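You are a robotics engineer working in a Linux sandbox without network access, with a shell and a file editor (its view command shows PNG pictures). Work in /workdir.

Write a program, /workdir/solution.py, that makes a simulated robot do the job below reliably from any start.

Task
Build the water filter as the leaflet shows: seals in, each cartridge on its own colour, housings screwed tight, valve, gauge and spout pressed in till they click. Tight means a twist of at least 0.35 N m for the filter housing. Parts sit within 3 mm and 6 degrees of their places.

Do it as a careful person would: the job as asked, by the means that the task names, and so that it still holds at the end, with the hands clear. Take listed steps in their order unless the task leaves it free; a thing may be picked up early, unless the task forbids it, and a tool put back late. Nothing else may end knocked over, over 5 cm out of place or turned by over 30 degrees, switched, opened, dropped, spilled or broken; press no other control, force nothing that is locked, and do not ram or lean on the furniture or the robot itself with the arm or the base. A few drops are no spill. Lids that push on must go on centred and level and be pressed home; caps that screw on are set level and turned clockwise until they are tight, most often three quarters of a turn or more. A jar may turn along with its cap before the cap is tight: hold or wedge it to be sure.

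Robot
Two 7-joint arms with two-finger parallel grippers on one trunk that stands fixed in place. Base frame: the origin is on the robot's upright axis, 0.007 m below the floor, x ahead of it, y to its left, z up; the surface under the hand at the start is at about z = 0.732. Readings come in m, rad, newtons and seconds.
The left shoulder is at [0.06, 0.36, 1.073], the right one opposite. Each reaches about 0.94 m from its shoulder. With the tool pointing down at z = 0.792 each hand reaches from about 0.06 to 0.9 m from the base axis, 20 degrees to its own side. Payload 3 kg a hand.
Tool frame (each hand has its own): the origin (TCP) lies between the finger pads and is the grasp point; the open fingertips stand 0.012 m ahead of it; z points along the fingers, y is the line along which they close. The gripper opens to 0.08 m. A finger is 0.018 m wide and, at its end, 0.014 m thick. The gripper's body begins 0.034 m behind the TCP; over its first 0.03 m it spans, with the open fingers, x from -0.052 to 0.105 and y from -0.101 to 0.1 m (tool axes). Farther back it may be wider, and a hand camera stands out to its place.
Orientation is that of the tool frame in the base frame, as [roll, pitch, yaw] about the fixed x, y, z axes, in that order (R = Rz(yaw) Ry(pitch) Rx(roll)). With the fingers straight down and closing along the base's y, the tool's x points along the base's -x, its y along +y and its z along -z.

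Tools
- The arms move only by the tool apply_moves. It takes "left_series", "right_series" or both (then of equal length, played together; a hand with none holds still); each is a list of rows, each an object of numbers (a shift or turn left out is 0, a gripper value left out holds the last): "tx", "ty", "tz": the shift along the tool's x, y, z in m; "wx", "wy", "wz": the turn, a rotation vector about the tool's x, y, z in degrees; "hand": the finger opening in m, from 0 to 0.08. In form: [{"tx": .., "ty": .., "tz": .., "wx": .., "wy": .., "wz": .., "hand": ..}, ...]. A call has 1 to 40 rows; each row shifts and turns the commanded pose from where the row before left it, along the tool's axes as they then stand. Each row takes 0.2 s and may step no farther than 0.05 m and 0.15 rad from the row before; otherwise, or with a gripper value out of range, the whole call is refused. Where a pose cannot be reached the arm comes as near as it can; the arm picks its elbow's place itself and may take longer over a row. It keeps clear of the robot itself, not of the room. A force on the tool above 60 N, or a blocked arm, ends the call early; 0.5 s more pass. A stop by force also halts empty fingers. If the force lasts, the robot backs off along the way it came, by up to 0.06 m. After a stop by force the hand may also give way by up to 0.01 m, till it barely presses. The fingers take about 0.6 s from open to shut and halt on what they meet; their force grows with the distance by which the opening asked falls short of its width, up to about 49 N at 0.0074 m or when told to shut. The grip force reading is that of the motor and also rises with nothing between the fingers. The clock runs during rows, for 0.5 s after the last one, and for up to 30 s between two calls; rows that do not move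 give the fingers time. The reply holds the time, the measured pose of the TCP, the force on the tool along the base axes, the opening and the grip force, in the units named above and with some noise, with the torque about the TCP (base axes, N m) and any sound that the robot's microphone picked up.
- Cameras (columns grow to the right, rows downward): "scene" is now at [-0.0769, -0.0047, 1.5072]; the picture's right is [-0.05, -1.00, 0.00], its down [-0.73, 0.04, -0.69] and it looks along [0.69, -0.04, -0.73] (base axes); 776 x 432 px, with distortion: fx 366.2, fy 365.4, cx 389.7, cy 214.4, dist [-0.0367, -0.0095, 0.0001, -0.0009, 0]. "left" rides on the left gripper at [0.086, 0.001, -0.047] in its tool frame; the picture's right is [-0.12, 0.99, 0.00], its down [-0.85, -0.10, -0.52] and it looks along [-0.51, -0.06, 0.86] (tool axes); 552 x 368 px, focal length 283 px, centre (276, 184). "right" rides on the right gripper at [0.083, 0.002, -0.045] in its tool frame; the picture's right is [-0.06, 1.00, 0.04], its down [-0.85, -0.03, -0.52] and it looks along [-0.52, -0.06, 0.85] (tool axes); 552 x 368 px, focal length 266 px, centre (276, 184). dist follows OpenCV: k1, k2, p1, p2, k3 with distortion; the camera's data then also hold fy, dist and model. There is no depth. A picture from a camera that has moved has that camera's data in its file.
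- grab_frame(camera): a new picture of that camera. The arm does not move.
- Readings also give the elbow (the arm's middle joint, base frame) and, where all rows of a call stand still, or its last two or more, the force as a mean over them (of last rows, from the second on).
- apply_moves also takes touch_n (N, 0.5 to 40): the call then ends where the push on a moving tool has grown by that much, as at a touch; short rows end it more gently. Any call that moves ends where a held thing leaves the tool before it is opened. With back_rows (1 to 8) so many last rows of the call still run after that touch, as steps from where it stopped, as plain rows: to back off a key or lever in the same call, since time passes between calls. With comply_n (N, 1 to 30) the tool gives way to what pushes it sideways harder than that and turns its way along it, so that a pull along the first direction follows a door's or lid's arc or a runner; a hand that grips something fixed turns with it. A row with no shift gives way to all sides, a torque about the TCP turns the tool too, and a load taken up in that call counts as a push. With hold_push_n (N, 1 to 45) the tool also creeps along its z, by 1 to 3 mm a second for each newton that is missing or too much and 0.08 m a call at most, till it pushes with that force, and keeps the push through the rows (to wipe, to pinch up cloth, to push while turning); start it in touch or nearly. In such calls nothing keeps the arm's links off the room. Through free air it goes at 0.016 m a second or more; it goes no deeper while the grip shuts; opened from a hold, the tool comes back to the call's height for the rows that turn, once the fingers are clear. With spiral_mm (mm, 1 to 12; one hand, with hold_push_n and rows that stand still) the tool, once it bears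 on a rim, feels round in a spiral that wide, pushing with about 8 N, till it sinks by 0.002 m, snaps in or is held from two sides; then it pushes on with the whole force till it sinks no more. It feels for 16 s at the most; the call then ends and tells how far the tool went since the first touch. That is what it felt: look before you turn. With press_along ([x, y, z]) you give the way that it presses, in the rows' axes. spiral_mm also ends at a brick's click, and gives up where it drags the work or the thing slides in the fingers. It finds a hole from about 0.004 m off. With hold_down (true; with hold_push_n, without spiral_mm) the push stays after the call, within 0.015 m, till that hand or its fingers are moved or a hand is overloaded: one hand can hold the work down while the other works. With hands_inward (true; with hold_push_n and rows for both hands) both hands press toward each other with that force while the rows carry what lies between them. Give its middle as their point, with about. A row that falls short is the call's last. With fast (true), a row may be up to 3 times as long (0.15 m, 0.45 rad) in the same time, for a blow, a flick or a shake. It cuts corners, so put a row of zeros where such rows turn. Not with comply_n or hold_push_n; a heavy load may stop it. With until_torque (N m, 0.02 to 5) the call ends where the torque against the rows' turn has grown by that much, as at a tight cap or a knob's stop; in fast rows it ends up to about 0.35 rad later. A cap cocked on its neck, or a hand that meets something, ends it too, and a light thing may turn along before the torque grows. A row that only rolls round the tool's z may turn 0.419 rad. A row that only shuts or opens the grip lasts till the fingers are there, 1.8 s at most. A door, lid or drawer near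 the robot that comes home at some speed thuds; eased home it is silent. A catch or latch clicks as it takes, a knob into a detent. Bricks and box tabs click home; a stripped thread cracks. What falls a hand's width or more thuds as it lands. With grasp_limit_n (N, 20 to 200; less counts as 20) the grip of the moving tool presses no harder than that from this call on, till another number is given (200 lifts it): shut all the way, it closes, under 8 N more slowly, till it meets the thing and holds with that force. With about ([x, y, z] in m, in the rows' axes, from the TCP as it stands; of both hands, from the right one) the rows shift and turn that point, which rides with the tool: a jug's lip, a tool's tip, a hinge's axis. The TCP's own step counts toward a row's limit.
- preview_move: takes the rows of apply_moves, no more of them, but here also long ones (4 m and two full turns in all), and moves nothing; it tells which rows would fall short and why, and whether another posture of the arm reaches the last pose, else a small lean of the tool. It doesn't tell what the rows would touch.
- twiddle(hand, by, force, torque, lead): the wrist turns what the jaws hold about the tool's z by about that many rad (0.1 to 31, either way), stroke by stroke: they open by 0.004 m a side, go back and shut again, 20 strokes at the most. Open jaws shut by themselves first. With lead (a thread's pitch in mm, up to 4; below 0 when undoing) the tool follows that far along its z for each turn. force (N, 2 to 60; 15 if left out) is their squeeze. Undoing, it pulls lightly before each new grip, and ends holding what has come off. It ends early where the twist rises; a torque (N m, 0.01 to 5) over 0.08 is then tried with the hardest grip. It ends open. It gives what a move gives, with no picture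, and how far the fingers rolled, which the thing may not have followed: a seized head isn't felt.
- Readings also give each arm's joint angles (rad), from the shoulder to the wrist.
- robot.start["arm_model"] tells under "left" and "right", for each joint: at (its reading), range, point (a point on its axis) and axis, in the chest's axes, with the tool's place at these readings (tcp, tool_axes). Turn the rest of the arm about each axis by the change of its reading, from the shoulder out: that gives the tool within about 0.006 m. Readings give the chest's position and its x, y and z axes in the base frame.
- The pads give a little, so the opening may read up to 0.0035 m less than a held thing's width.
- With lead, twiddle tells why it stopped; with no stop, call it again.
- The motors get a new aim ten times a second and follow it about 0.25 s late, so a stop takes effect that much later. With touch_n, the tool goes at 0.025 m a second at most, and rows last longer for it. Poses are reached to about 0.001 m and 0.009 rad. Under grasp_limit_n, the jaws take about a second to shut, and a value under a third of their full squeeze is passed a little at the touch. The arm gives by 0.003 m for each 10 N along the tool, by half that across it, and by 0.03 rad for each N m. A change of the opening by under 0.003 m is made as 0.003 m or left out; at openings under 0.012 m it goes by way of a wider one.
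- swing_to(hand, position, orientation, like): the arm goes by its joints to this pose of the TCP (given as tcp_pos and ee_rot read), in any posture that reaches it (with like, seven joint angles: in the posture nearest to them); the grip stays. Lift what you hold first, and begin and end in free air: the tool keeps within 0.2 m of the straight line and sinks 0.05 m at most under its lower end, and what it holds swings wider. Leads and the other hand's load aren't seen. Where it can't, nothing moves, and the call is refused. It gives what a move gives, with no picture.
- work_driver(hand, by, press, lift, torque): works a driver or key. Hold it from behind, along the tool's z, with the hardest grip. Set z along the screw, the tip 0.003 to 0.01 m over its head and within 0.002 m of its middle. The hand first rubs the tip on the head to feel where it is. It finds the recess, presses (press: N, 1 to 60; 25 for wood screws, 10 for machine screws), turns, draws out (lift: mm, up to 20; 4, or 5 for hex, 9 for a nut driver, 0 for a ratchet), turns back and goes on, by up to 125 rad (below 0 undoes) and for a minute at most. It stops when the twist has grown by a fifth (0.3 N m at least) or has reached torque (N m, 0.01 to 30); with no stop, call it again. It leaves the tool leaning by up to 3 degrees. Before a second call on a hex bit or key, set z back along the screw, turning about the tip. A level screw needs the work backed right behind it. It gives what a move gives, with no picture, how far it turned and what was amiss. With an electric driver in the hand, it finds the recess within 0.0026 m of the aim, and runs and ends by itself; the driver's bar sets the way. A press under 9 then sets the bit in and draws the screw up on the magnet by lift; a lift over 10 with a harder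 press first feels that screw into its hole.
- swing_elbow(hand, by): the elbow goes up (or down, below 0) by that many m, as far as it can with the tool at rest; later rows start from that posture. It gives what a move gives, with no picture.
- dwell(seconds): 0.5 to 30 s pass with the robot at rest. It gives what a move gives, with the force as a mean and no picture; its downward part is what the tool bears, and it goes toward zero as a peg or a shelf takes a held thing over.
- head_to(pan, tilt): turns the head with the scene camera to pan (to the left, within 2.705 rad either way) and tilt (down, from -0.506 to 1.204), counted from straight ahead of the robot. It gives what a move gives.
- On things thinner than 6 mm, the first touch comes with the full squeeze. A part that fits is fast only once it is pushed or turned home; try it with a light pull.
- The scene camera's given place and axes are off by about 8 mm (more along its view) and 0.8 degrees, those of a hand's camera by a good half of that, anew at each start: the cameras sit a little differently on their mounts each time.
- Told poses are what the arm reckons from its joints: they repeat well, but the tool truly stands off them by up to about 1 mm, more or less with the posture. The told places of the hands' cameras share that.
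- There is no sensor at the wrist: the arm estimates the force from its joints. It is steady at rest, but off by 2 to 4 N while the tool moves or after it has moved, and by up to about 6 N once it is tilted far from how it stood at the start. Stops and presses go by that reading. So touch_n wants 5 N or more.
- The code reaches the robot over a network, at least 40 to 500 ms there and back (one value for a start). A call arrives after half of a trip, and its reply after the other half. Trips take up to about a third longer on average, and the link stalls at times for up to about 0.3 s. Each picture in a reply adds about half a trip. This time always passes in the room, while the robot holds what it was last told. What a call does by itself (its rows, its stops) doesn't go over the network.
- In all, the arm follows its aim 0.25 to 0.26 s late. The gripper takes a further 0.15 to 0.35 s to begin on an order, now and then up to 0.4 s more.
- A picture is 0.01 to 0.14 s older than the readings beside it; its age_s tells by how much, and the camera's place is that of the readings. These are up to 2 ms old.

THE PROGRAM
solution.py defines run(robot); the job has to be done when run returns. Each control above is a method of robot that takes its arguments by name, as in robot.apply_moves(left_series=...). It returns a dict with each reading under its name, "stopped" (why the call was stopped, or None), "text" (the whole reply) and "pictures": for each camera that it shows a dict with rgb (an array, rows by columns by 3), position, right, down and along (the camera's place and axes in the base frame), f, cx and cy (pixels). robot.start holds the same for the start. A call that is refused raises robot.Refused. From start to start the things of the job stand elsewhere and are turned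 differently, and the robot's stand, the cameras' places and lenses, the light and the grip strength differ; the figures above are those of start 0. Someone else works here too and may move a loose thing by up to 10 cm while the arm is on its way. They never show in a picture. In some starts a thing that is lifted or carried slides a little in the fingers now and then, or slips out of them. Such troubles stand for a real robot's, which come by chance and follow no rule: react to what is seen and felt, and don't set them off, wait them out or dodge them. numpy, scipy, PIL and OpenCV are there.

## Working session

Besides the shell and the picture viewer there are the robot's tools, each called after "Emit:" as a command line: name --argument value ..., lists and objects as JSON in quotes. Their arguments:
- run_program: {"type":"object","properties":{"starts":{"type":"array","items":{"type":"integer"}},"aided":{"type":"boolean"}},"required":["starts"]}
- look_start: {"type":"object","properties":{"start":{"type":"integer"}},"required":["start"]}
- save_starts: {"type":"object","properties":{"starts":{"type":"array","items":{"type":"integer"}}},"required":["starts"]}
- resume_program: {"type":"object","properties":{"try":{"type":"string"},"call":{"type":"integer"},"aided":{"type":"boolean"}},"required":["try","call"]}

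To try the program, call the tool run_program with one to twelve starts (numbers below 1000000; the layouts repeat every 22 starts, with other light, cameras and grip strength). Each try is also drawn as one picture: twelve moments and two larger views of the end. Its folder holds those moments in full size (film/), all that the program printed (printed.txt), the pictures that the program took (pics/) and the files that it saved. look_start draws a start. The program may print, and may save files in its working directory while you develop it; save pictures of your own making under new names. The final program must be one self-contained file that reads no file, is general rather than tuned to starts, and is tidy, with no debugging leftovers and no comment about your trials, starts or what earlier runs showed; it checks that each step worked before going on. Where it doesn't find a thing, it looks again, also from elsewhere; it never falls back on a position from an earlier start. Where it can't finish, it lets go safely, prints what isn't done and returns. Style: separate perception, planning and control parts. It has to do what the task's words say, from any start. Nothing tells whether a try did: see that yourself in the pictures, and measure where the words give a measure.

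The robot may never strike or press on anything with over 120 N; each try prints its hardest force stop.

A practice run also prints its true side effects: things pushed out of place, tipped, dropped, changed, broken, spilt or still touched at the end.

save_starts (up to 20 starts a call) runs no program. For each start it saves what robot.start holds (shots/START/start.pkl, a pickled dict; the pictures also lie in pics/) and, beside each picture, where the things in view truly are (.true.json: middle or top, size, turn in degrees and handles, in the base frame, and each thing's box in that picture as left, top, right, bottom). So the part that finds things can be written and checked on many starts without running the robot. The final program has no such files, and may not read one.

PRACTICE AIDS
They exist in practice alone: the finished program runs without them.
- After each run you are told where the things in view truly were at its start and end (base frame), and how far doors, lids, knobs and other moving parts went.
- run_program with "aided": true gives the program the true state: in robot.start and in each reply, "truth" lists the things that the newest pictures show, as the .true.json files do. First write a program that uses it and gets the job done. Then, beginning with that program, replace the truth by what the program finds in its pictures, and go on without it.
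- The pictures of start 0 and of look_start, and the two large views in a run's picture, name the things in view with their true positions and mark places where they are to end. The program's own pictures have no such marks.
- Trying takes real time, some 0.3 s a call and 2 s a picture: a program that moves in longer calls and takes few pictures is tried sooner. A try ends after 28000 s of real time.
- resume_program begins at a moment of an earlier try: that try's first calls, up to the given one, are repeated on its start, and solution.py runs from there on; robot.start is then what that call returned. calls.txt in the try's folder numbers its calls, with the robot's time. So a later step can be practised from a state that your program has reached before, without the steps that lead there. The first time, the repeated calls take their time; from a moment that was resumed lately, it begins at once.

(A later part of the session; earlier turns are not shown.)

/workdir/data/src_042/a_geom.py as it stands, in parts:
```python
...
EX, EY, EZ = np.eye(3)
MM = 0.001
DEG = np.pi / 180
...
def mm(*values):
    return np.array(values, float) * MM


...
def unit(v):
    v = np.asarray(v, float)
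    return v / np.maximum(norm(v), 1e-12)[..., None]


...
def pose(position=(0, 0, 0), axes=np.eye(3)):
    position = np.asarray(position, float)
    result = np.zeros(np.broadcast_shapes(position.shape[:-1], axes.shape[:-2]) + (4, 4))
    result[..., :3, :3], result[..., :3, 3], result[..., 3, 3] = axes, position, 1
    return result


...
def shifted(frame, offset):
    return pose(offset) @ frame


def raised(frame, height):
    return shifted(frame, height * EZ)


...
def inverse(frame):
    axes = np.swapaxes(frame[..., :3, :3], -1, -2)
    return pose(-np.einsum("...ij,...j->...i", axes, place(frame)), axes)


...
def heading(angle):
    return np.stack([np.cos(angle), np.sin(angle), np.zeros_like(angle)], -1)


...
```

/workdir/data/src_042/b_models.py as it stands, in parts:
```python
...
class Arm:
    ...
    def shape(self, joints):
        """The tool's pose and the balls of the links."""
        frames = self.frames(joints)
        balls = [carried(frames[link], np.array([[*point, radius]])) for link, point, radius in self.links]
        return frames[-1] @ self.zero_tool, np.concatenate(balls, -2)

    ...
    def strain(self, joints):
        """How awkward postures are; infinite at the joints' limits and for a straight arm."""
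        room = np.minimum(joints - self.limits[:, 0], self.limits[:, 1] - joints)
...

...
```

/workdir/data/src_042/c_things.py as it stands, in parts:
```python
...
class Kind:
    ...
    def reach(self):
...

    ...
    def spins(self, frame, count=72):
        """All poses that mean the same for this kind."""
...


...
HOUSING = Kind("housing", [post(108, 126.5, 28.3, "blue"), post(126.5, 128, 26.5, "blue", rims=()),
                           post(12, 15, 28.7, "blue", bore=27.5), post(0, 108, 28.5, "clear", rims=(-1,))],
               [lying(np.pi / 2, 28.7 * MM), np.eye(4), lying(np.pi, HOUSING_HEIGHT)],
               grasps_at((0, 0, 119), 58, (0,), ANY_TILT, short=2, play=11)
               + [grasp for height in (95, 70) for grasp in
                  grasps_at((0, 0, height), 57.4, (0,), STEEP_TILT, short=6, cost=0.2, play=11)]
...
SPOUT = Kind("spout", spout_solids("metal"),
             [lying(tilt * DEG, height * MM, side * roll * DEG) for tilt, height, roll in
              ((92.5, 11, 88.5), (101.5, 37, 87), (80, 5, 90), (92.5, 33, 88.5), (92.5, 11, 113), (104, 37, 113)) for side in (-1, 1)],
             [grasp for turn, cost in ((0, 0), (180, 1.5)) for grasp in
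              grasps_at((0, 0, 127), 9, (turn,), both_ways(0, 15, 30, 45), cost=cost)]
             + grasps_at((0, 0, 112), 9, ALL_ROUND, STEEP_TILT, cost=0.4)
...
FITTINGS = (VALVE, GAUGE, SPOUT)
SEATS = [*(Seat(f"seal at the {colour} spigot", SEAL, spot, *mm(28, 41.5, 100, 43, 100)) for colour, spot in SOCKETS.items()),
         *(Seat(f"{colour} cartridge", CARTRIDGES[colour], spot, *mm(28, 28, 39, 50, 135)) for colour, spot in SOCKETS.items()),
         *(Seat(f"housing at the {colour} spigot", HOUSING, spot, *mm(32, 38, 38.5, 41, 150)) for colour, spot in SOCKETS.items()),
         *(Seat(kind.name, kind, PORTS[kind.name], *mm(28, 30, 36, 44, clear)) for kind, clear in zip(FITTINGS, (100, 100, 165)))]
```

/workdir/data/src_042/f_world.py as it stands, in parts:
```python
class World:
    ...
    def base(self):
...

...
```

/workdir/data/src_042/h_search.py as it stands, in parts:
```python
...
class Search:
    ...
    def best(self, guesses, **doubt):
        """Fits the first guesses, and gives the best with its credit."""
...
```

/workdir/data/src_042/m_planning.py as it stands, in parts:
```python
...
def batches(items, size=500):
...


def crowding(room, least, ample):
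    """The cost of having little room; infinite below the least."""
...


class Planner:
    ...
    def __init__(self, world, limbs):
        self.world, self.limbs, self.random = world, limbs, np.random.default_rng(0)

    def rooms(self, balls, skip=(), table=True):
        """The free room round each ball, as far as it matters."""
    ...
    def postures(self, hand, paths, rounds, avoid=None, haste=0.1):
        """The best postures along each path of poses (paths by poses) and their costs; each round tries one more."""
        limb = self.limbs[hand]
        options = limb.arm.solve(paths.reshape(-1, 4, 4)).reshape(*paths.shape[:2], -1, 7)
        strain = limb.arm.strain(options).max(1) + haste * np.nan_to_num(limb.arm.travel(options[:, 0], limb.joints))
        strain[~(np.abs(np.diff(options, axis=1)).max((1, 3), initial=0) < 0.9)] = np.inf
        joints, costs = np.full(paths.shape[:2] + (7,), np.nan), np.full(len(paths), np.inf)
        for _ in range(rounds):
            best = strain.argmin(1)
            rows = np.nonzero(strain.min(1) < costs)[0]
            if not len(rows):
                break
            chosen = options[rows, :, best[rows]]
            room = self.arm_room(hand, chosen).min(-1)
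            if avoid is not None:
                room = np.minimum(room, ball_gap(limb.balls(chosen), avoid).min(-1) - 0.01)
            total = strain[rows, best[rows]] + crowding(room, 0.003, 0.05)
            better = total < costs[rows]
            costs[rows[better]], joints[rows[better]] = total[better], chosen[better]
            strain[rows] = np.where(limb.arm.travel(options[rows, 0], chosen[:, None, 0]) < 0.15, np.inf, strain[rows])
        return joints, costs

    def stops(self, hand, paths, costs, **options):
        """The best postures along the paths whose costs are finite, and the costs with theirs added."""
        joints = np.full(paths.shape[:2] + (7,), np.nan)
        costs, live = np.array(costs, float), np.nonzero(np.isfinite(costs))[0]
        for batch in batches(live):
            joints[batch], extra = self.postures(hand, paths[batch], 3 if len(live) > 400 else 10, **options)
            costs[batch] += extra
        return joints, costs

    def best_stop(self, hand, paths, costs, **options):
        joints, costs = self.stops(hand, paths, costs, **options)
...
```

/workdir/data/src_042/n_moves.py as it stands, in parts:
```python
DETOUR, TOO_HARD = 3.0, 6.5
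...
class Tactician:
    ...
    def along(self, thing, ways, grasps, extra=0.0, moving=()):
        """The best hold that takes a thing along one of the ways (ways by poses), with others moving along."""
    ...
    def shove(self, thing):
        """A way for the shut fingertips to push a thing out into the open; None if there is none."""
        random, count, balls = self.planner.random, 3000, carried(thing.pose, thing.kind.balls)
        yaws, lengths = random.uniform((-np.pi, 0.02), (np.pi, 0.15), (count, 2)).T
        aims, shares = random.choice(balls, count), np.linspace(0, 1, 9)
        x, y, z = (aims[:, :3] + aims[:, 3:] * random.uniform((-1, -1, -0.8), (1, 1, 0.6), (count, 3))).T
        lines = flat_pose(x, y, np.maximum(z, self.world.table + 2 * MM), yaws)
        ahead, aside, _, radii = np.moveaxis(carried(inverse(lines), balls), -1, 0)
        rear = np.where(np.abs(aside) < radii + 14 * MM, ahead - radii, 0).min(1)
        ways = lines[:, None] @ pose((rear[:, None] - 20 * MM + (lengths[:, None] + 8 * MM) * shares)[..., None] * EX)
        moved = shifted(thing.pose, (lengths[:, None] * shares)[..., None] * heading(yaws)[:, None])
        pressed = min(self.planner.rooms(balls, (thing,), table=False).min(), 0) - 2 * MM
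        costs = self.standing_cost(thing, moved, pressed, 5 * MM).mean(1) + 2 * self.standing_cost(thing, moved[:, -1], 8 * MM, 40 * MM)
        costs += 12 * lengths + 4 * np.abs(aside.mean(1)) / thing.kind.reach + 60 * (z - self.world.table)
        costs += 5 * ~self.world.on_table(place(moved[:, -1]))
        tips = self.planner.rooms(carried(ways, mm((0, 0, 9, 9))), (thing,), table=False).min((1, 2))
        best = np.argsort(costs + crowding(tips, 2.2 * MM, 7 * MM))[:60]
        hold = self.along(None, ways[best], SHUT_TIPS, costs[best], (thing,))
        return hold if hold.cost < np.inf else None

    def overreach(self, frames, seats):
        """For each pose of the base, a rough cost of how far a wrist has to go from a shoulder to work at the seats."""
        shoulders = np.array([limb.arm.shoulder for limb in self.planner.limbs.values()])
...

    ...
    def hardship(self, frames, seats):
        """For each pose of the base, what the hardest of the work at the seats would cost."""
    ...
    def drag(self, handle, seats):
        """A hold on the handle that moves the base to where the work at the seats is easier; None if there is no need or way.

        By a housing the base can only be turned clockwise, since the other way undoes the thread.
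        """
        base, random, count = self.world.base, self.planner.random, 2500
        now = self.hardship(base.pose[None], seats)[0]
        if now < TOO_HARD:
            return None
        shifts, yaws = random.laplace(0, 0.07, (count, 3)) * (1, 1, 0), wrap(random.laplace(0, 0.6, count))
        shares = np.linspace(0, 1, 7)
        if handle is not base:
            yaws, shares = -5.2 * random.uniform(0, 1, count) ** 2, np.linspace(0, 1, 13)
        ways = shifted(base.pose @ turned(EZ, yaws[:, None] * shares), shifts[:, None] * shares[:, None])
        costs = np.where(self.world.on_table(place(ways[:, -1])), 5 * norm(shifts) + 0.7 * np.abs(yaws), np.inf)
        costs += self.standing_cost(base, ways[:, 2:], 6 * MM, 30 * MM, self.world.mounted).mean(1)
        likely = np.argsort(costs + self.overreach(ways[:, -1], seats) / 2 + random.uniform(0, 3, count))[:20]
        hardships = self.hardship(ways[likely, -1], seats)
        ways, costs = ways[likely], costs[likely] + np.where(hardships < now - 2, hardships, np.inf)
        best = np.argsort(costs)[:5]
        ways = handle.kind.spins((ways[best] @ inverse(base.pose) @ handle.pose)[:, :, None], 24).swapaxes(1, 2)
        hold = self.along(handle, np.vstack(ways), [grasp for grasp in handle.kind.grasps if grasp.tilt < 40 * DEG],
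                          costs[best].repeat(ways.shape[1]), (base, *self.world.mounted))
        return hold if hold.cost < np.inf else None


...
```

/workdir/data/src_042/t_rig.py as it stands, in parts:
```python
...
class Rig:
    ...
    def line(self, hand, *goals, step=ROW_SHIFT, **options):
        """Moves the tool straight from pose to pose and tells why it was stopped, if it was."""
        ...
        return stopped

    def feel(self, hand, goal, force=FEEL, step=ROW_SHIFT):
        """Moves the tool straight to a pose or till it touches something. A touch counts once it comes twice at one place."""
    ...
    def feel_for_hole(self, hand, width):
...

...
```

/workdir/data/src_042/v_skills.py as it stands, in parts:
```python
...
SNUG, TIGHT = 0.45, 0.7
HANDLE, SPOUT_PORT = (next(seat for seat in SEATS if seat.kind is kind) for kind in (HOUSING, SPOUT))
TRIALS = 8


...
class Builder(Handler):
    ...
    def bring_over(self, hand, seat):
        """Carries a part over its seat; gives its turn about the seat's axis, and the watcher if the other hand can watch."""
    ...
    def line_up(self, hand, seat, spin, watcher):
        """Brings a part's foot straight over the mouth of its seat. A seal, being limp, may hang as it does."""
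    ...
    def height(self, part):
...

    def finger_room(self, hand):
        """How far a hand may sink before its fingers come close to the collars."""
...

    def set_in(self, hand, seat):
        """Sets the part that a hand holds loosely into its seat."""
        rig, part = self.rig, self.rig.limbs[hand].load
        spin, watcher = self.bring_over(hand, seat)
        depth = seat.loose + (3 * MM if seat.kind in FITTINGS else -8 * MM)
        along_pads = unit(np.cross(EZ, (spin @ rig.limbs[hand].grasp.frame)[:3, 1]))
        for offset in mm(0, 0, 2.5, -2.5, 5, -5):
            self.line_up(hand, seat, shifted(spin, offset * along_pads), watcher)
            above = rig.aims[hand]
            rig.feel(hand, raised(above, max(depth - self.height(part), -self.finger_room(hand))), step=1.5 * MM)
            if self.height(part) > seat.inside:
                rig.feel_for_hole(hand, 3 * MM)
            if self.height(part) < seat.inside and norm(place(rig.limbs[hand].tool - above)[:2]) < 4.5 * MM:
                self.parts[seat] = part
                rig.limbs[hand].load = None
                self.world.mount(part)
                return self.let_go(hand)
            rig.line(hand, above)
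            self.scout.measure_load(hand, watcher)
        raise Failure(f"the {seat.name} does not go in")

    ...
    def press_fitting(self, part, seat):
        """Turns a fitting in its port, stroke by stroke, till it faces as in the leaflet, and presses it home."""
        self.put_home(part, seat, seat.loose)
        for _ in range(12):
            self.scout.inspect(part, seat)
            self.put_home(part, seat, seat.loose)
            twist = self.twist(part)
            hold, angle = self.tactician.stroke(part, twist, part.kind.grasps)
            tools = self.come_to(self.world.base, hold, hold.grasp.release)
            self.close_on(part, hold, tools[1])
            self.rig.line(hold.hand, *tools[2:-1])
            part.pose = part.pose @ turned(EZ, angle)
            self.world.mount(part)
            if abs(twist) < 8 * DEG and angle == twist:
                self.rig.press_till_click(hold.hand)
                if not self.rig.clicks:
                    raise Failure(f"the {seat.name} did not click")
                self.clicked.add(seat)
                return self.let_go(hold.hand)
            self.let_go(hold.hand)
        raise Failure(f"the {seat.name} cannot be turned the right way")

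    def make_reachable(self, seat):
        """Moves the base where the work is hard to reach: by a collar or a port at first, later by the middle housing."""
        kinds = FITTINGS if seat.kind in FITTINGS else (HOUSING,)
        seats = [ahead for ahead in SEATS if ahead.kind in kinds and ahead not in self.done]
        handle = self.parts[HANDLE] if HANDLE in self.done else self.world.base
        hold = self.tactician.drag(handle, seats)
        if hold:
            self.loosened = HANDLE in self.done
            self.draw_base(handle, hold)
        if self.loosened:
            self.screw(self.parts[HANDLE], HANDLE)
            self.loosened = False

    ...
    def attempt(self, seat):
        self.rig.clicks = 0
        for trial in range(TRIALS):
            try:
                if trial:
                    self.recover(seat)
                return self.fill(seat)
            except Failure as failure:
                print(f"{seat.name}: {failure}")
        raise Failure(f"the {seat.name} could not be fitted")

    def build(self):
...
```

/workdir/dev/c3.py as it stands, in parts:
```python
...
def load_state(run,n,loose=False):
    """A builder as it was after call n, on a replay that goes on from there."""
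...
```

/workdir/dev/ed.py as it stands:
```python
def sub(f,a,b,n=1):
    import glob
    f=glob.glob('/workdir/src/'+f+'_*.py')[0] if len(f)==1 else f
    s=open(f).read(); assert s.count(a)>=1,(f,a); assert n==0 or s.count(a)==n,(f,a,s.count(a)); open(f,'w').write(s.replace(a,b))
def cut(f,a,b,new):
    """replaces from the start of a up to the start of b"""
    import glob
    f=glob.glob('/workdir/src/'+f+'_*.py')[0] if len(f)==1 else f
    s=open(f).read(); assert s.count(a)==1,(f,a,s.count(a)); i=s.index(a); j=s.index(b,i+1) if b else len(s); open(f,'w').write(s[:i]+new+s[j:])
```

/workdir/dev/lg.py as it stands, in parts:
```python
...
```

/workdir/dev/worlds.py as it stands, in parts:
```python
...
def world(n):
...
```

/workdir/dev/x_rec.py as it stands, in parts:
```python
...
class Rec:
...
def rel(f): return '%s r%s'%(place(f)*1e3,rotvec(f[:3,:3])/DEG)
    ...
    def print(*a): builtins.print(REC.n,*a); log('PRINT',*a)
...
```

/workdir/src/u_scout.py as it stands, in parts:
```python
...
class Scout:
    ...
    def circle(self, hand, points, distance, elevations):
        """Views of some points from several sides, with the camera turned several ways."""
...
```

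```bash
cd /workdir && for r in 033_start23 033_start25 037_start5 039_start14 040_start12 040_start4 038_start6; do n=$(grep -m1 spiral_mm runs/$r/log.txt | cut -d' ' -f1); echo $r; python dev/lg.py $r $((n-4)) $((n+1)) 250 | grep -v 'pic\|refresh' | sed -E 's/ T\[[^]]*\]//; s/sup \[.*TE \[/TE [/; s/\| base.*//; s/F changed.*/touch/' | cut -c1-230; done
```

```text
033_start23
661 load slid [.14 .01 -.13] r[-.02 -.21 .12] in base [-114.4 -44.2 48.8] r[.05 .01 -150.1] TE [-2.3 -.99 -.79] yaw -144.0 tilt 5 
662 r rows11 {8.0} p[434.8 19.9 798.2] F[1.5 4.7 -2.6] w31.9 ["stopped in row 6 (right hand): touch
663 r rows8 {8.0} p[434.7 19.8 798.2] F[1.4 4.7 -2.9] w31.9 ["stopped in row 3 (right hand): touch
664 r rows3 {'hold_push_n': 8, 'spiral_mm': 3.0} p[433.6 14.4 781.0] F[1.4 4.8 -.90] w31.9 ['the right tool went since the first touch: [-0.0009, -0.0056, -0.0171]', 'stopped in row 3 (right hand): it sank and bears again, or is h
665 r grip 41 p[433.9 14.3 781.0] F[1.5 4.7 -1.2] w40.9
033_start25
459 load slid [-.45 -.04 .28] r[-.26 .63 .22] in base [-115.6 -43.5 49.3] r[-.56 .92 -165.4] TE [.52 .46 1.5] yaw 10.0 tilt 4 
460 r rows12 {8.0} p[632.4 -166.9 812.8] F[-2.9 2.4 3.0] w31.7 ["stopped in row 10 (right hand): touch
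461 r rows6 {8.0} p[632.5 -166.8 812.7] F[-2.7 2.0 3.0] w31.7 ["stopped in row 4 (right hand): touch
462 r rows3 {'hold_push_n': 8, 'spiral_mm': 3.0} p[630.1 -165.8 799.7] F[-2.9 2.6 4.1] w31.7 ['the right tool went since the first touch: [-0.0022, 0.0008, -0.0132]', 'stopped in row 3 (right hand): it sank and bears again, or is 
463 r grip 41 p[630.1 -165.8 799.7] F[-2.6 2.5 2.7] w40.7
037_start5
705 load slid [.14 .06 -.05] r[-.12 .05 -.26] in base [-114.9 -43.8 49.1] r[.37 -.10 -150.2] TE [1.2 -1.4 .91] yaw 39.0 tilt 4 
706 l rows12 {8.0} p[655.0 129.3 810.9] F[-2.6 1.6 1.8] w32.1 ["stopped in row 8 (left hand): touch
707 l rows8 {8.0} p[655.2 129.6 810.8] F[-1.8 1.6 1.5] w32.1 ["stopped in row 4 (left hand): touch
708 l rows3 {'hold_push_n': 8, 'spiral_mm': 3.0} p[653.4 131.5 796.5] F[-2.7 .30 2.7] w32.1 ['the left tool went since the first touch: [-0.0018, 0.0018, -0.0142]', 'stopped in row 3 (left hand): it sank and bears again, or is hel
709 l grip 41 p[653.5 131.4 795.6] F[-2.7 .80 .00] w41.0
039_start14
675 load slid [-.00 .11 .02] r[-.94 -.40 -1.0] in base [-42.4 -44.4 49.0] r[1.0 -1.5 -75.4] TE [-.33 2.6 .60] yaw -132.0 tilt 5 
676 l rows11 {8.0} p[477.4 42.4 813.6] F[-2.1 -.10 2.9] w32.8 ["stopped in row 7 (left hand): touch
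677 l rows7 {8.0} p[477.4 42.2 813.5] F[-2.1 -1.4 1.4] w32.8 ["stopped in row 3 (left hand): touch
678 l rows3 {'hold_push_n': 8, 'spiral_mm': 3.0} p[478.8 39.7 800.0] F[-1.4 -1.0 4.8] w32.8 ['the left tool went since the first touch: [0.0009, -0.0008, -0.0118]', 'stopped in row 3 (left hand): it sank and bears again, or is he
679 l grip 42 p[478.8 39.7 800.0] F[-1.2 -1.1 3.4] w42.8
040_start12
135 load slid [.00 -.01 -.03] r[.17 -.31 .16] in base [-43.4 -44.4 49.6] r[-.51 .11 -74.8] TE [.39 -1.2 -.72] yaw -142.0 tilt 5 
136 r rows12 {8.0} p[400.1 2.3 812.6] F[-.30 2.9 -1.4] w32.0 ["stopped in row 9 (right hand): touch
137 r rows7 {8.0} p[400.7 1.9 812.5] F[.80 3.4 .00] w32.0 ["stopped in row 4 (right hand): touch
138 r rows3 {'hold_push_n': 8, 'spiral_mm': 3.0} p[400.2 3.0 800.6] F[-.20 .30 -.50] w32.0 ['the right tool went since the first touch: [-0.0002, 0.0012, -0.0121]', 'stopped in row 3 (right hand): it sank and bears again, or is he
139 r grip 42 p[400.2 3.0 800.6] F[-.20 .00 -.60] w42.2
040_start4
154 load slid [.15 -.05 -.52] r[.04 .00 .04] in base [-43.3 -44.6 48.5] r[.17 .22 90.0] TE [-2.7 .25 -.98] yaw 167.0 tilt 0 
155 r rows11 {8.0} p[617.0 -116.8 806.9] F[2.6 -1.3 -.50] w32.5 ["stopped in row 11 (right hand): touch
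156 r rows4 {8.0} p[616.9 -116.9 807.2] F[2.5 -.90 -.60] w32.5 ["stopped in row 4 (right hand): touch
157 r rows3 {'hold_push_n': 8, 'spiral_mm': 3.0} p[617.0 -116.6 799.2] F[-.70 -2.1 1.5] w32.5 ['the right tool went since the first touch: [0.0001, 0.0003, 0.0002]', 'stopped in row 3 (right hand): it sank and bears again, or is h
158 r grip 42 p[617.3 -116.8 798.9] F[.30 -1.0 -.10] w42.6
038_start6
693 load slid [-.20 -.14 -.59] r[.30 .38 .13] in base [116.3 -42.6 49.6] r[.42 -.51 -.10] TE [-2.2 2.3 4.1] yaw -107.0 tilt 3 
694 r rows12 {8.0} p[545.7 -205.7 886.4] F[-.10 .00 -.50] w9.1 ["stopped in row 11 (right hand): touch
695 r rows5 {8.0} p[544.8 -205.6 886.3] F[.80 .40 -1.8] w9.1 ["stopped in row 5 (right hand): touch
696 r rows3 {'hold_push_n': 8, 'spiral_mm': 3.0} p[545.3 -202.7 886.1] F[-1.5 -.40 4.7] w9.1 ['the right tool went since the first touch: [0.0001, 0.0027, -0.0004]']
697 r rows1 p[544.3 -206.3 893.6] F[-.60 .00 -3.3] w9.1
```

```bash
cd /workdir && python dev/lg.py 042_start85 1 545 170 'PRINT|=====|pick|stroke' | cut -c1-150; python dev/lg.py 042_start85 505 545 200 | grep -v ' swing \| pic \|found' | cut -c1-170; cat dev/x_keep.py dev/x_short.py dev/x_force.py
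```

```text
51 ===== seal at the black spigot
51 pick ['left tilt 12 w6 cost 1.1', None]
78 stroke 1.57 of 1.57 right tilt 0 w15 cost 0.2
93 ===== seal at the white spigot
93 pick ['right tilt 0 w6 cost 0.7', None]
110 stroke 0.86 of 1.57 right tilt 0 w15 cost 3.0
132 ===== seal at the orange spigot
132 pick ['right tilt 0 w6 cost 0.4', None]
153 stroke 1.57 of 1.57 right tilt 0 w15 cost 0.1
165 ===== black cartridge
165 pick ['left tilt 42 w39 cost 0.7', None]
192 ===== white cartridge
192 pick ['right tilt 0 w39 cost 0.1', None]
201 PRINT white cartridge: the white cartridge slipped out of the fingers
237 ===== white cartridge
237 pick ['right tilt 0 w39 cost 0.2', None]
258 ===== orange cartridge
258 pick ['right tilt 0 w39 cost 0.1', None]
282 ===== housing at the black spigot
282 pick ['left tilt 66 w58 cost 1.1', None]
305 stroke -4.30 of -4.30 right tilt 0 w58 cost 0.1
354 ===== housing at the white spigot
354 pick ['left tilt 66 w58 cost 0.5', 'left tilt 66 w58 cost 5.2']
372 pick ['left tilt 42 w58 cost 1.4', None]
397 stroke -4.30 of -4.30 right tilt 0 w58 cost 0.2
446 ===== housing at the orange spigot
446 pick ['left tilt 0 w58 cost 0.2', None]
467 stroke -4.30 of -4.30 left tilt 0 w58 cost 0.1
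513 ===== valve
543 PRINT valve: no hand can turn the housing
505 l rows1 p[706.1 -4.4 869.7] F[-4.7 1.2 11.4] T[ 0.42 -1.41 1. ] w56.0
506 l rows9 {'until_torque': 0.7} p[706.9 -3.5 869.6] F[-2.4 1.5 5.0] T[-0.39 1.68 -0.7 ] w56.0 ['stopped in row 3 (left hand): the torque grew by the amount asked; the c
508 refresh base moved [1.8 -.07 .00] 0.3deg sup 0.74 like 0.77 TE [-.66 .39 -.05] yaw 115.0 tilt 0
509 l grip 66 p[706.7 -3.3 869.6] F[-.40 .30 1.1] T[ 0.04 -0.01 0.12] w66.0
510 l rows2 p[706.0 -2.2 928.9] F[-.10 .20 .80] T[-0.06 -0.01 -0.05] w66.0
513 refresh base moved [-.29 .65 .00] 0.3deg sup 0.72 like 0.76 TE [-.37 -.26 -.05] yaw 115.0 tilt 0
513 refresh housing moved [.12 .27 -1.1] 0.6deg sup 0.52 like 0.92 [86.0 20.9 30.9] r[-.58 .19 119.8] TE [-1.9 -.73 .36] yaw 47.0 tilt 0
513 ===== valve
514 r grip 66 p[762.3 -228.8 947.9] F[-.80 -.60 .80] T[ 0.17 -0.03 -0.1 ] w66.5
519 refresh base moved [-.52 -.54 .00] 0.3deg sup 0.70 like 0.72 TE [.15 .28 -.05] yaw 115.0 tilt 0
520 r rows5 {8.0} p[743.5 -82.7 870.8] F[.30 -1.3 2.0] T[ 0.16 -0.05 -0.09] w66.5
521 r grip 0 p[743.5 -82.5 870.8] F[.30 -1.6 1.9] T[ 1. -0.58 -0.08] w56.5
522 r rows40 p[830.5 -108.9 871.0] F[2.6 -.50 1.4] T[ 0.06 1.1 -0.26] w56.5
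523 r grip 66 p[829.6 -108.6 871.0] F[2.0 -2.6 1.1] T[0.33 0.39 0.08] w66.5
524 r rows2 p[821.7 -101.9 929.8] F[.10 1.8 1.6] T[-0.14 0.07 -0.14] w66.5
543 PRINT valve: no hand can turn the housing
KEEP=(11,)
ALL=SEATS; SEATS=[ALL[i] for i in KEEP]
def _fake(s,b,r):
    for i in (6,7,8):
        if i not in KEEP: t=Thing(HOUSING,ALL[i].frame(s.world.base,ALL[i].home)); s.world.things.append(t); s.world.mount(t)
_fill=Builder.fill
def fill(s,seat):
    if seat is [x for x in SEATS if x.kind in FITTINGS][0] and not hasattr(s,'faked'): s.faked=1; _fake(s,0,0)
    return _fill(s,seat)
Builder.fill=fill
_choose=Builder.choose; _forced=set()
def choose(s,seat,rel_):
    thing,hold,detour=_choose(s,seat,rel_)
    if seat not in _forced:
        _forced.add(seat)
        if seat.kind is SPOUT:
            s.take(thing,hold)
            if int(s.world.base.pose[0,3]*100)%2: s.let_go(hold.hand)
        else:
            for t in s.world.loose(VALVE): s.shove(t)
            s.shove(thing)
        raise Failure('forced')
    return thing,hold,detour
Builder.choose=choose
hook(Tactician,'shove',lambda s,b,h,t: h and log('   shove',h.hand,'cost %.1f'%h.cost,'tilt %.0f'%(h.grasp.tilt/DEG),'from',(place(h.frame)-t.middle)*1e3,'by',(place(h.tools[-2])-place(h.tools[1]))*1e3,'at',t.middle*1e3))
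```

```bash
cd /workdir && cat > /tmp/e.py <<'E'
exec(open('/workdir/dev/ed.py').read())
sub('n','''        By a housing the base can only be turned clockwise, since the other way undoes the thread.
''','''        By a housing the base can only be turned clockwise, since the other way undoes the thread; and it should stay within reach.
''')
sub('n','''        likely = np.argsort(costs + self.overreach''','''        costs += (handle is not base) * self.overreach(ways[:, -1], [HANDLE])
        likely = np.argsort(costs + self.overreach''')
sub('v','''HANDLE, SPOUT_PORT = (next(seat for seat in SEATS if seat.kind is kind) for kind in (HOUSING, SPOUT))
''','')
open('/workdir/src/c_things.py','a').write('HANDLE, SPOUT_PORT = (next(seat for seat in SEATS if seat.kind is kind) for kind in (HOUSING, SPOUT))\n')
sub('m',"total = strain[rows, best[rows]] + crowding(room, 0.003, 0.05)","total = strain[rows, best[rows]] + crowding(room, 0.003, 0.05) + 2 * crowding(room, 0.003, 0.02)")
E
python /tmp/e.py; tail -3 src/c_things.py; cd dev; head -c 600 replay.py; cat > t2.py <<'E'
exec(open('/workdir/dev/c3.py').read())
import time
for run in A:
    n=int(os.popen(f"python /workdir/dev/lg.py {run} 1 2000 60 '===== valve'").read().split()[0])
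    b=load_state(run,n); t=b.tactician; w=b.world; seats=SEATS[9:]
    print(run,n,'now %.1f'%t.hardship(w.base.pose[None],seats)[0],rel(w.base.pose))
    for k in range(2):
        t0=time.time(); h=t.drag(b.parts[HANDLE],seats)
        if not h: print('  none'); break
        end=h.tools[-2]@inverse(h.tools[1])@w.base.pose
        print('  ',h.hand,'cost %.1f tilt %.0f'%(h.cost,h.grasp.tilt/DEG),rel(end),'hard %.1f over %.1f'%(t.hardship(end[None],seats)[0],t.overreach(end[None],[HANDLE])[0]),'%.0fs'%(time.time()-t0))
E
export OMP_NUM_THREADS=1; python t2.py 042_start85 034_start7 038_start8 > /tmp/o1.txt 2>&1 & python t2.py 038_start31 039_start20 042_start82 039_start14 > /tmp/o2.txt 2>&1; wait; cat /tmp/o1.txt /tmp/o2.txt
```

```text
         *(Seat(f"housing at the {colour} spigot", HOUSING, spot, *mm(32, 38, 38.5, 41, 150)) for colour, spot in SOCKETS.items()),
         *(Seat(kind.name, kind, PORTS[kind.name], *mm(28, 30, 36, 44, clear)) for kind, clear in zip(FITTINGS, (100, 100, 165)))]
HANDLE, SPOUT_PORT = (next(seat for seat in SEATS if seat.kind is kind) for kind in (HOUSING, SPOUT))
"""replay.py RUN [upto] [own]: runs the current src (or the run's own solution) against a recording; log in /tmp/replay.txt"""
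import glob,sys,pickle,cv2,numpy as np
if 'own' in sys.argv:
    exec(compile(open(glob.glob(f'/workdir/runs/{sys.argv[1]}*/solution.py')[0]).read(),'own','exec'),globals())
else:
    for f in sorted(glob.glob('/workdir/src/[a-z]_*.py'))+['/workdir/dev/x_rec.py']: exec(compile(open(f).read(),f,'exec'),globals())
def records(run):
    out=[]
    with open(glob.glob(f'/workdir/runs/{run}*/rec.pkl')[0],'rb') as f:
        while True:
            try: out.append(pickle.loa042_start85 513 now inf [762.37 -72.75 719.8 ] r[ -0.01   0.02 114.13]
   left cost 5.6 tilt 10 [748.13  89.16 719.8 ] r[-0.02  0.01 36.85] hard 3.5 over 0.0 102s
   right cost 11.8 tilt 10 [755.    54.28 719.8 ] r[ -0.02  -0.01 -37.76] hard 8.2 over 0.2 103s
034_start7 868 now 5.7 [ 702.56 -165.16  729.3 ] r[-0.01  0.   78.43]
  none
038_start8 609 now 4.2 [ 720.1  -163.93  731.3 ] r[ 0.05 -0.03 87.02]
  none
038_start31 485 now inf [ 715.33 -167.16  732.  ] r[ 0.01  0.01 97.33]
   right cost 4.6 tilt 0 [ 784.59 -171.37  732.  ] r[ -0.     0.02 -33.77] hard 2.1 over 0.0 96s
   right cost 4.9 tilt 0 [ 777.5  -165.87  732.  ] r[ -0.     0.02 -33.21] hard 2.3 over 0.0 97s
039_start20 495 now 4.0 [ 806.35 -313.96  724.  ] r[  0.     0.02 -82.04]
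  none
042_start82 494 now 5.0 [ 769.4  -258.42  717.  ] r[-0.03  0.03 37.94]
  none
039_start14 446 now 6.6 [494.08 -16.63 734.7 ] r[  0.01   0.01 -53.34]
   right cost 3.3 tilt 0 [514.72  -5.69 734.7 ] r[  0.01   0.02 -81.48] hard 2.7 over 0.0 89s
   right cost 3.4 tilt 0 [523.39  -4.61 734.7 ] r[  0.01   0.02 -70.85] hard 2.9 over 0.0 89s
```

```bash
cd /workdir && cat > /tmp/e.py <<'E'
exec(open('/workdir/dev/ed.py').read())
cut('n','''        likely = np.argsort(costs + self.overreach''','''        return hold if hold.cost < np.inf else None


def wrist_points''','''        order, totals = np.argsort(costs + self.overreach(ways[:, -1], seats) / 2 + random.uniform(0, 3, count)), np.full(count, np.inf)
        for likely in batches(order[:80], 20):
            hardships = self.hardship(ways[likely, -1], seats)
            totals[likely] = costs[likely] + np.where(hardships < now - 2, hardships, np.inf)
            best = np.argsort(totals)[:5]
            paths = handle.kind.spins((ways[best] @ inverse(base.pose) @ handle.pose)[:, :, None], 24).swapaxes(1, 2)
            hold = self.along(handle, np.vstack(paths), [grasp for grasp in handle.kind.grasps if grasp.tilt < 40 * DEG],
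                              totals[best].repeat(paths.shape[1]), (base, *self.world.mounted))
            if hold.cost < TOO_HARD + 1:
                break
''')
sub('m','''        self.world, self.limbs, self.random = world, limbs, np.random.default_rng(0)
''','''        self.world, self.limbs, self.random = world, limbs, np.random.default_rng(0)
        self.mishaps = []
''')
sub('m','''        """The best postures along the paths whose costs are finite, and the costs with theirs added."""
''','''        """The best postures along the paths whose costs are finite, and the costs with theirs added.

        Poses of the tool like those in which something went wrong cost more.
        """
''')
sub('m','''            costs[batch] += extra
''','''            costs[batch] += extra
        for tool in self.mishaps:
            costs += 1.5 * np.exp(-(((paths - tool) * (2, 2, 2, 25)) ** 2).sum((2, 3)).min(1))
''')
sub('v','''        self.rig.clicks = 0
''','''        self.rig.clicks, self.planner.mishaps = 0, []
''')
sub('v','''                print(f"{seat.name}: {failure}")
''','''                print(f"{seat.name}: {failure}")
                self.planner.mishaps += [limb.tool for limb in self.rig.limbs.values() if limb.grasp]
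''')
cut('v','''    def set_in(self''','''            if self.height(part) < seat.inside and norm''','''    def lower_into(self, hand, seat, gently):
        """Lowers a part into its seat, feeling for the hole if need be: in a spiral, or gently by taps that cannot press it home."""
        rig, part, above = self.rig, self.rig.limbs[hand].load, self.rig.aims[hand]
        drop = max(seat.loose + (HOVER if seat.kind in FITTINGS else -8 * MM) - self.height(part), -self.finger_room(hand))
        rig.feel(hand, raised(above, drop), step=1.5 * MM)
        for aim in shifted(above, TAPS) if gently else ():
            if self.height(part) > seat.inside:
                rig.line(hand, raised(rig.aims[hand], aim[2, 3] - rig.aims[hand][2, 3]), aim)
                rig.feel(hand, raised(aim, drop), step=1.5 * MM)
        if self.height(part) > seat.inside and not gently:
            rig.feel_for_hole(hand, 3 * MM)

    def set_in(self, hand, seat):
        """Sets the part that a hand holds loosely into its seat. A fitting must not click while it faces the wrong way."""
        rig, part = self.rig, self.rig.limbs[hand].load
        spin, watcher = self.bring_over(hand, seat)
        astray = seat.kind in FITTINGS and (seat.kind.round or spin[0, 0] < 0.999)
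        along_pads = unit(np.cross(EZ, (spin @ rig.limbs[hand].grasp.frame)[:3, 1]))
        for index, offset in enumerate(mm(0, 0, 2.5, -2.5, 5, -5)):
            self.line_up(hand, seat, shifted(spin, offset * along_pads), watcher)
            above = rig.aims[hand]
            self.lower_into(hand, seat, gently=astray and index == 0)
''')
sub('v','''TRIALS = 8
''','''HOVER = 3 * MM
TAPS = MM * np.vstack([1.7 * heading(circle(6)), 3.2 * heading(circle(10))])
TRIALS = 8
''')
sub('v','''        """Turns a fitting in its port, stroke by stroke, till it faces as in the leaflet, and presses it home."""
''','''        """Turns a fitting in its port, stroke by stroke and a little lifted, till it faces as in the leaflet, and presses it home."""
''')
sub('v','''            self.rig.line(hold.hand, *tools[2:-1])
''','''            self.rig.line(hold.hand, *raised(tools[1:-1], HOVER + 1 * MM), raised(tools[-2], HOVER / 2), step=1.5 * MM)
''')
sub('v','''        if self.loosened:
            self.screw''','''        if self.loosened and self.tactician.overreach(self.world.base.pose[None], [HANDLE])[0] < 3:
            self.screw''')
E
python /tmp/e.py; sed -n '/def set_in/,/def put_home/p' src/v_skills.py
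```

```text
    def set_in(self, hand, seat):
        """Sets the part that a hand holds loosely into its seat. A fitting must not click while it faces the wrong way."""
        rig, part = self.rig, self.rig.limbs[hand].load
        spin, watcher = self.bring_over(hand, seat)
        astray = seat.kind in FITTINGS and (seat.kind.round or spin[0, 0] < 0.999)
        along_pads = unit(np.cross(EZ, (spin @ rig.limbs[hand].grasp.frame)[:3, 1]))
        for index, offset in enumerate(mm(0, 0, 2.5, -2.5, 5, -5)):
            self.line_up(hand, seat, shifted(spin, offset * along_pads), watcher)
            above = rig.aims[hand]
            self.lower_into(hand, seat, gently=astray and index == 0)
            if self.height(part) < seat.inside and norm(place(rig.limbs[hand].tool - above)[:2]) < 4.5 * MM:
                self.parts[seat] = part
                rig.limbs[hand].load = None
                self.world.mount(part)
                return self.let_go(hand)
            rig.line(hand, above)
            self.scout.measure_load(hand, watcher)
        raise Failure(f"the {seat.name} does not go in")

    def put_home(self, part, seat, height):
```

```bash
cd /workdir && ls && wc -l src/*.py && python dev/lint.py 2>&1 | tail -30 && cat dev/b1.sh && cat dev/b1.py
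```

```text
data
dev
pics
runs
shots
solution.py
src
start0
   325 src/a_geom.py
   127 src/b_models.py
   287 src/c_things.py
    78 src/f_world.py
   390 src/g_views.py
   233 src/h_search.py
   246 src/m_planning.py
   248 src/n_moves.py
   153 src/t_rig.py
   357 src/u_scout.py
   390 src/v_skills.py
  2834 total
unused local grasps_at centre
unused local distance points
unused local all_of kinds
unused local forget thing
unused local outline step
unused local fit slope
unused local table_colour points
unused local leaflet_probes up
unused local genexpr side
unused local distance height
unused local distance cells
unused local via_postures line
unused local rest_posture side
unused local __init__ leaving
unused local standing_cost thing
unused local standing_cost skip
unused local overreach frames
unused local overreach shoulders
unused local line step
unused local circle_base points
unused local make_reachable kinds
arity 435 self.limits.mean(1)
arity 1913 self.standing_cost(base, ways[:, 2:], 6 * MM, 30 * MM, self.world.mounted).mean(1)
arity 1862 self.standing_cost(thing, moved, pressed, 5 * MM).mean(1)
arity 909 self.balanced.mean(-1)
arity 1198 green.reshape(marks.shape[:-1]).mean(-1)
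arity 1370 balls[:, 3].mean()
arity 1392 kind.mark.balls()[:, :3].mean(0)
arity 1863 aside.mean(1)
[]
export OMP_NUM_THREADS=1; cd /workdir
python dev/b1.py 0 1 2 3 4 5 6 7 8 9 033_start23 033_start25 033_start22 > /tmp/o1.txt 2>&1 &
python dev/b1.py 10 11 12 13 14 15 16 17 18 19 20 21 032_start24 033_start26 > /tmp/o2.txt 2>&1; wait; cat /tmp/o1.txt /tmp/o2.txt
"""b1.py cases...: find_missing on recorded surveys (n = old survey, RUN = a full run's first views)"""
exec(open('/workdir/dev/c3.py').read())
_logf=open('/tmp/b1.log','a'); A=[a for a in A]
NAMES={'red seal':SEAL,'white sed':CARTRIDGES['white'],'black carb':CARTRIDGES['black'],'orange min':CARTRIDGES['orange'],'housing':HOUSING,'valve':VALVE,'gauge':GAUGE,'spout':SPOUT,'block':BLOCK,'rest':REST}
def case(a):
    if a.isdigit():
        d=pickle.load(open(f'/workdir/data/s{a}.pkl','rb')); arms={h:Arm(d['start'],h) for h in HANDS}; cams={h:Camera(d['mounts'][h]) for h in HANDS}; V=[]
        for c,p,l in d['views'][1:]:
            L={h:Limb(arms[h],*l[h]) for h in HANDS}; V.append(View(p,cams[c],np.vstack([carried(L[c].tool,finger_balls(L[c].opening)),L[other(c)].balls()])))
        for c in cams.values(): c.grey=table_colour([v for v in V if v.camera is c],.73)
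        sc=Scout.__new__(Scout); sc.cameras=cams; V[0].truth=d['truth']; f=true_base(V[0]); sc.world=w=World(f[2,3]); w.things=[Thing(BASE,f)]
        return sc,sc.calibrate(V,1,8,4,3),d['truth']
    R=records(a); n=next(n for n,s in states(a).items() if len(s['things'])>5 and sum(r[0]=='grab_frame' for r in R[:n+1])>=16 and R[n+1][0]=='grab_frame')
    b,V=views_at(a,n,range(1,n+1)); b.world.things=[b.world.base]; T={}
    for v in V:
        for t in v.truth:
            if 'centre' in t: T[t['name'],tuple(np.round(t['centre'],2))]=t
    return b.scout,V,list(T.values())
if __name__=='x' and A:
  for a in A:
    sc,V,T=case(a); t0=time.time(); sc.find_missing(V); w=sc.world; out=[]; dt=time.time()-t0
    for nm,k in NAMES.items():
        ts=[t['centre'] for t in T if nm in t['name']]; got=w.all_of(k)
        if len(got)<STOCK[k]: out.append('MISSING '+nm)
        for g in got:
            e=min([norm((g.middle-c)[:2]) for c in ts],default=-1); c=credit(g,V,w.things)
            if e>.012 or c<.25 or 'black' in nm: out.append('%s%s %.2f'%(nm[:5],' WRONG %.0f'%(e*1e3) if e>.012 else '?'*int(e<0),c))
    print(a,'t%.0f'%dt,len(w.all_of(LEAFLET)),'; '.join(out),flush=True)
```

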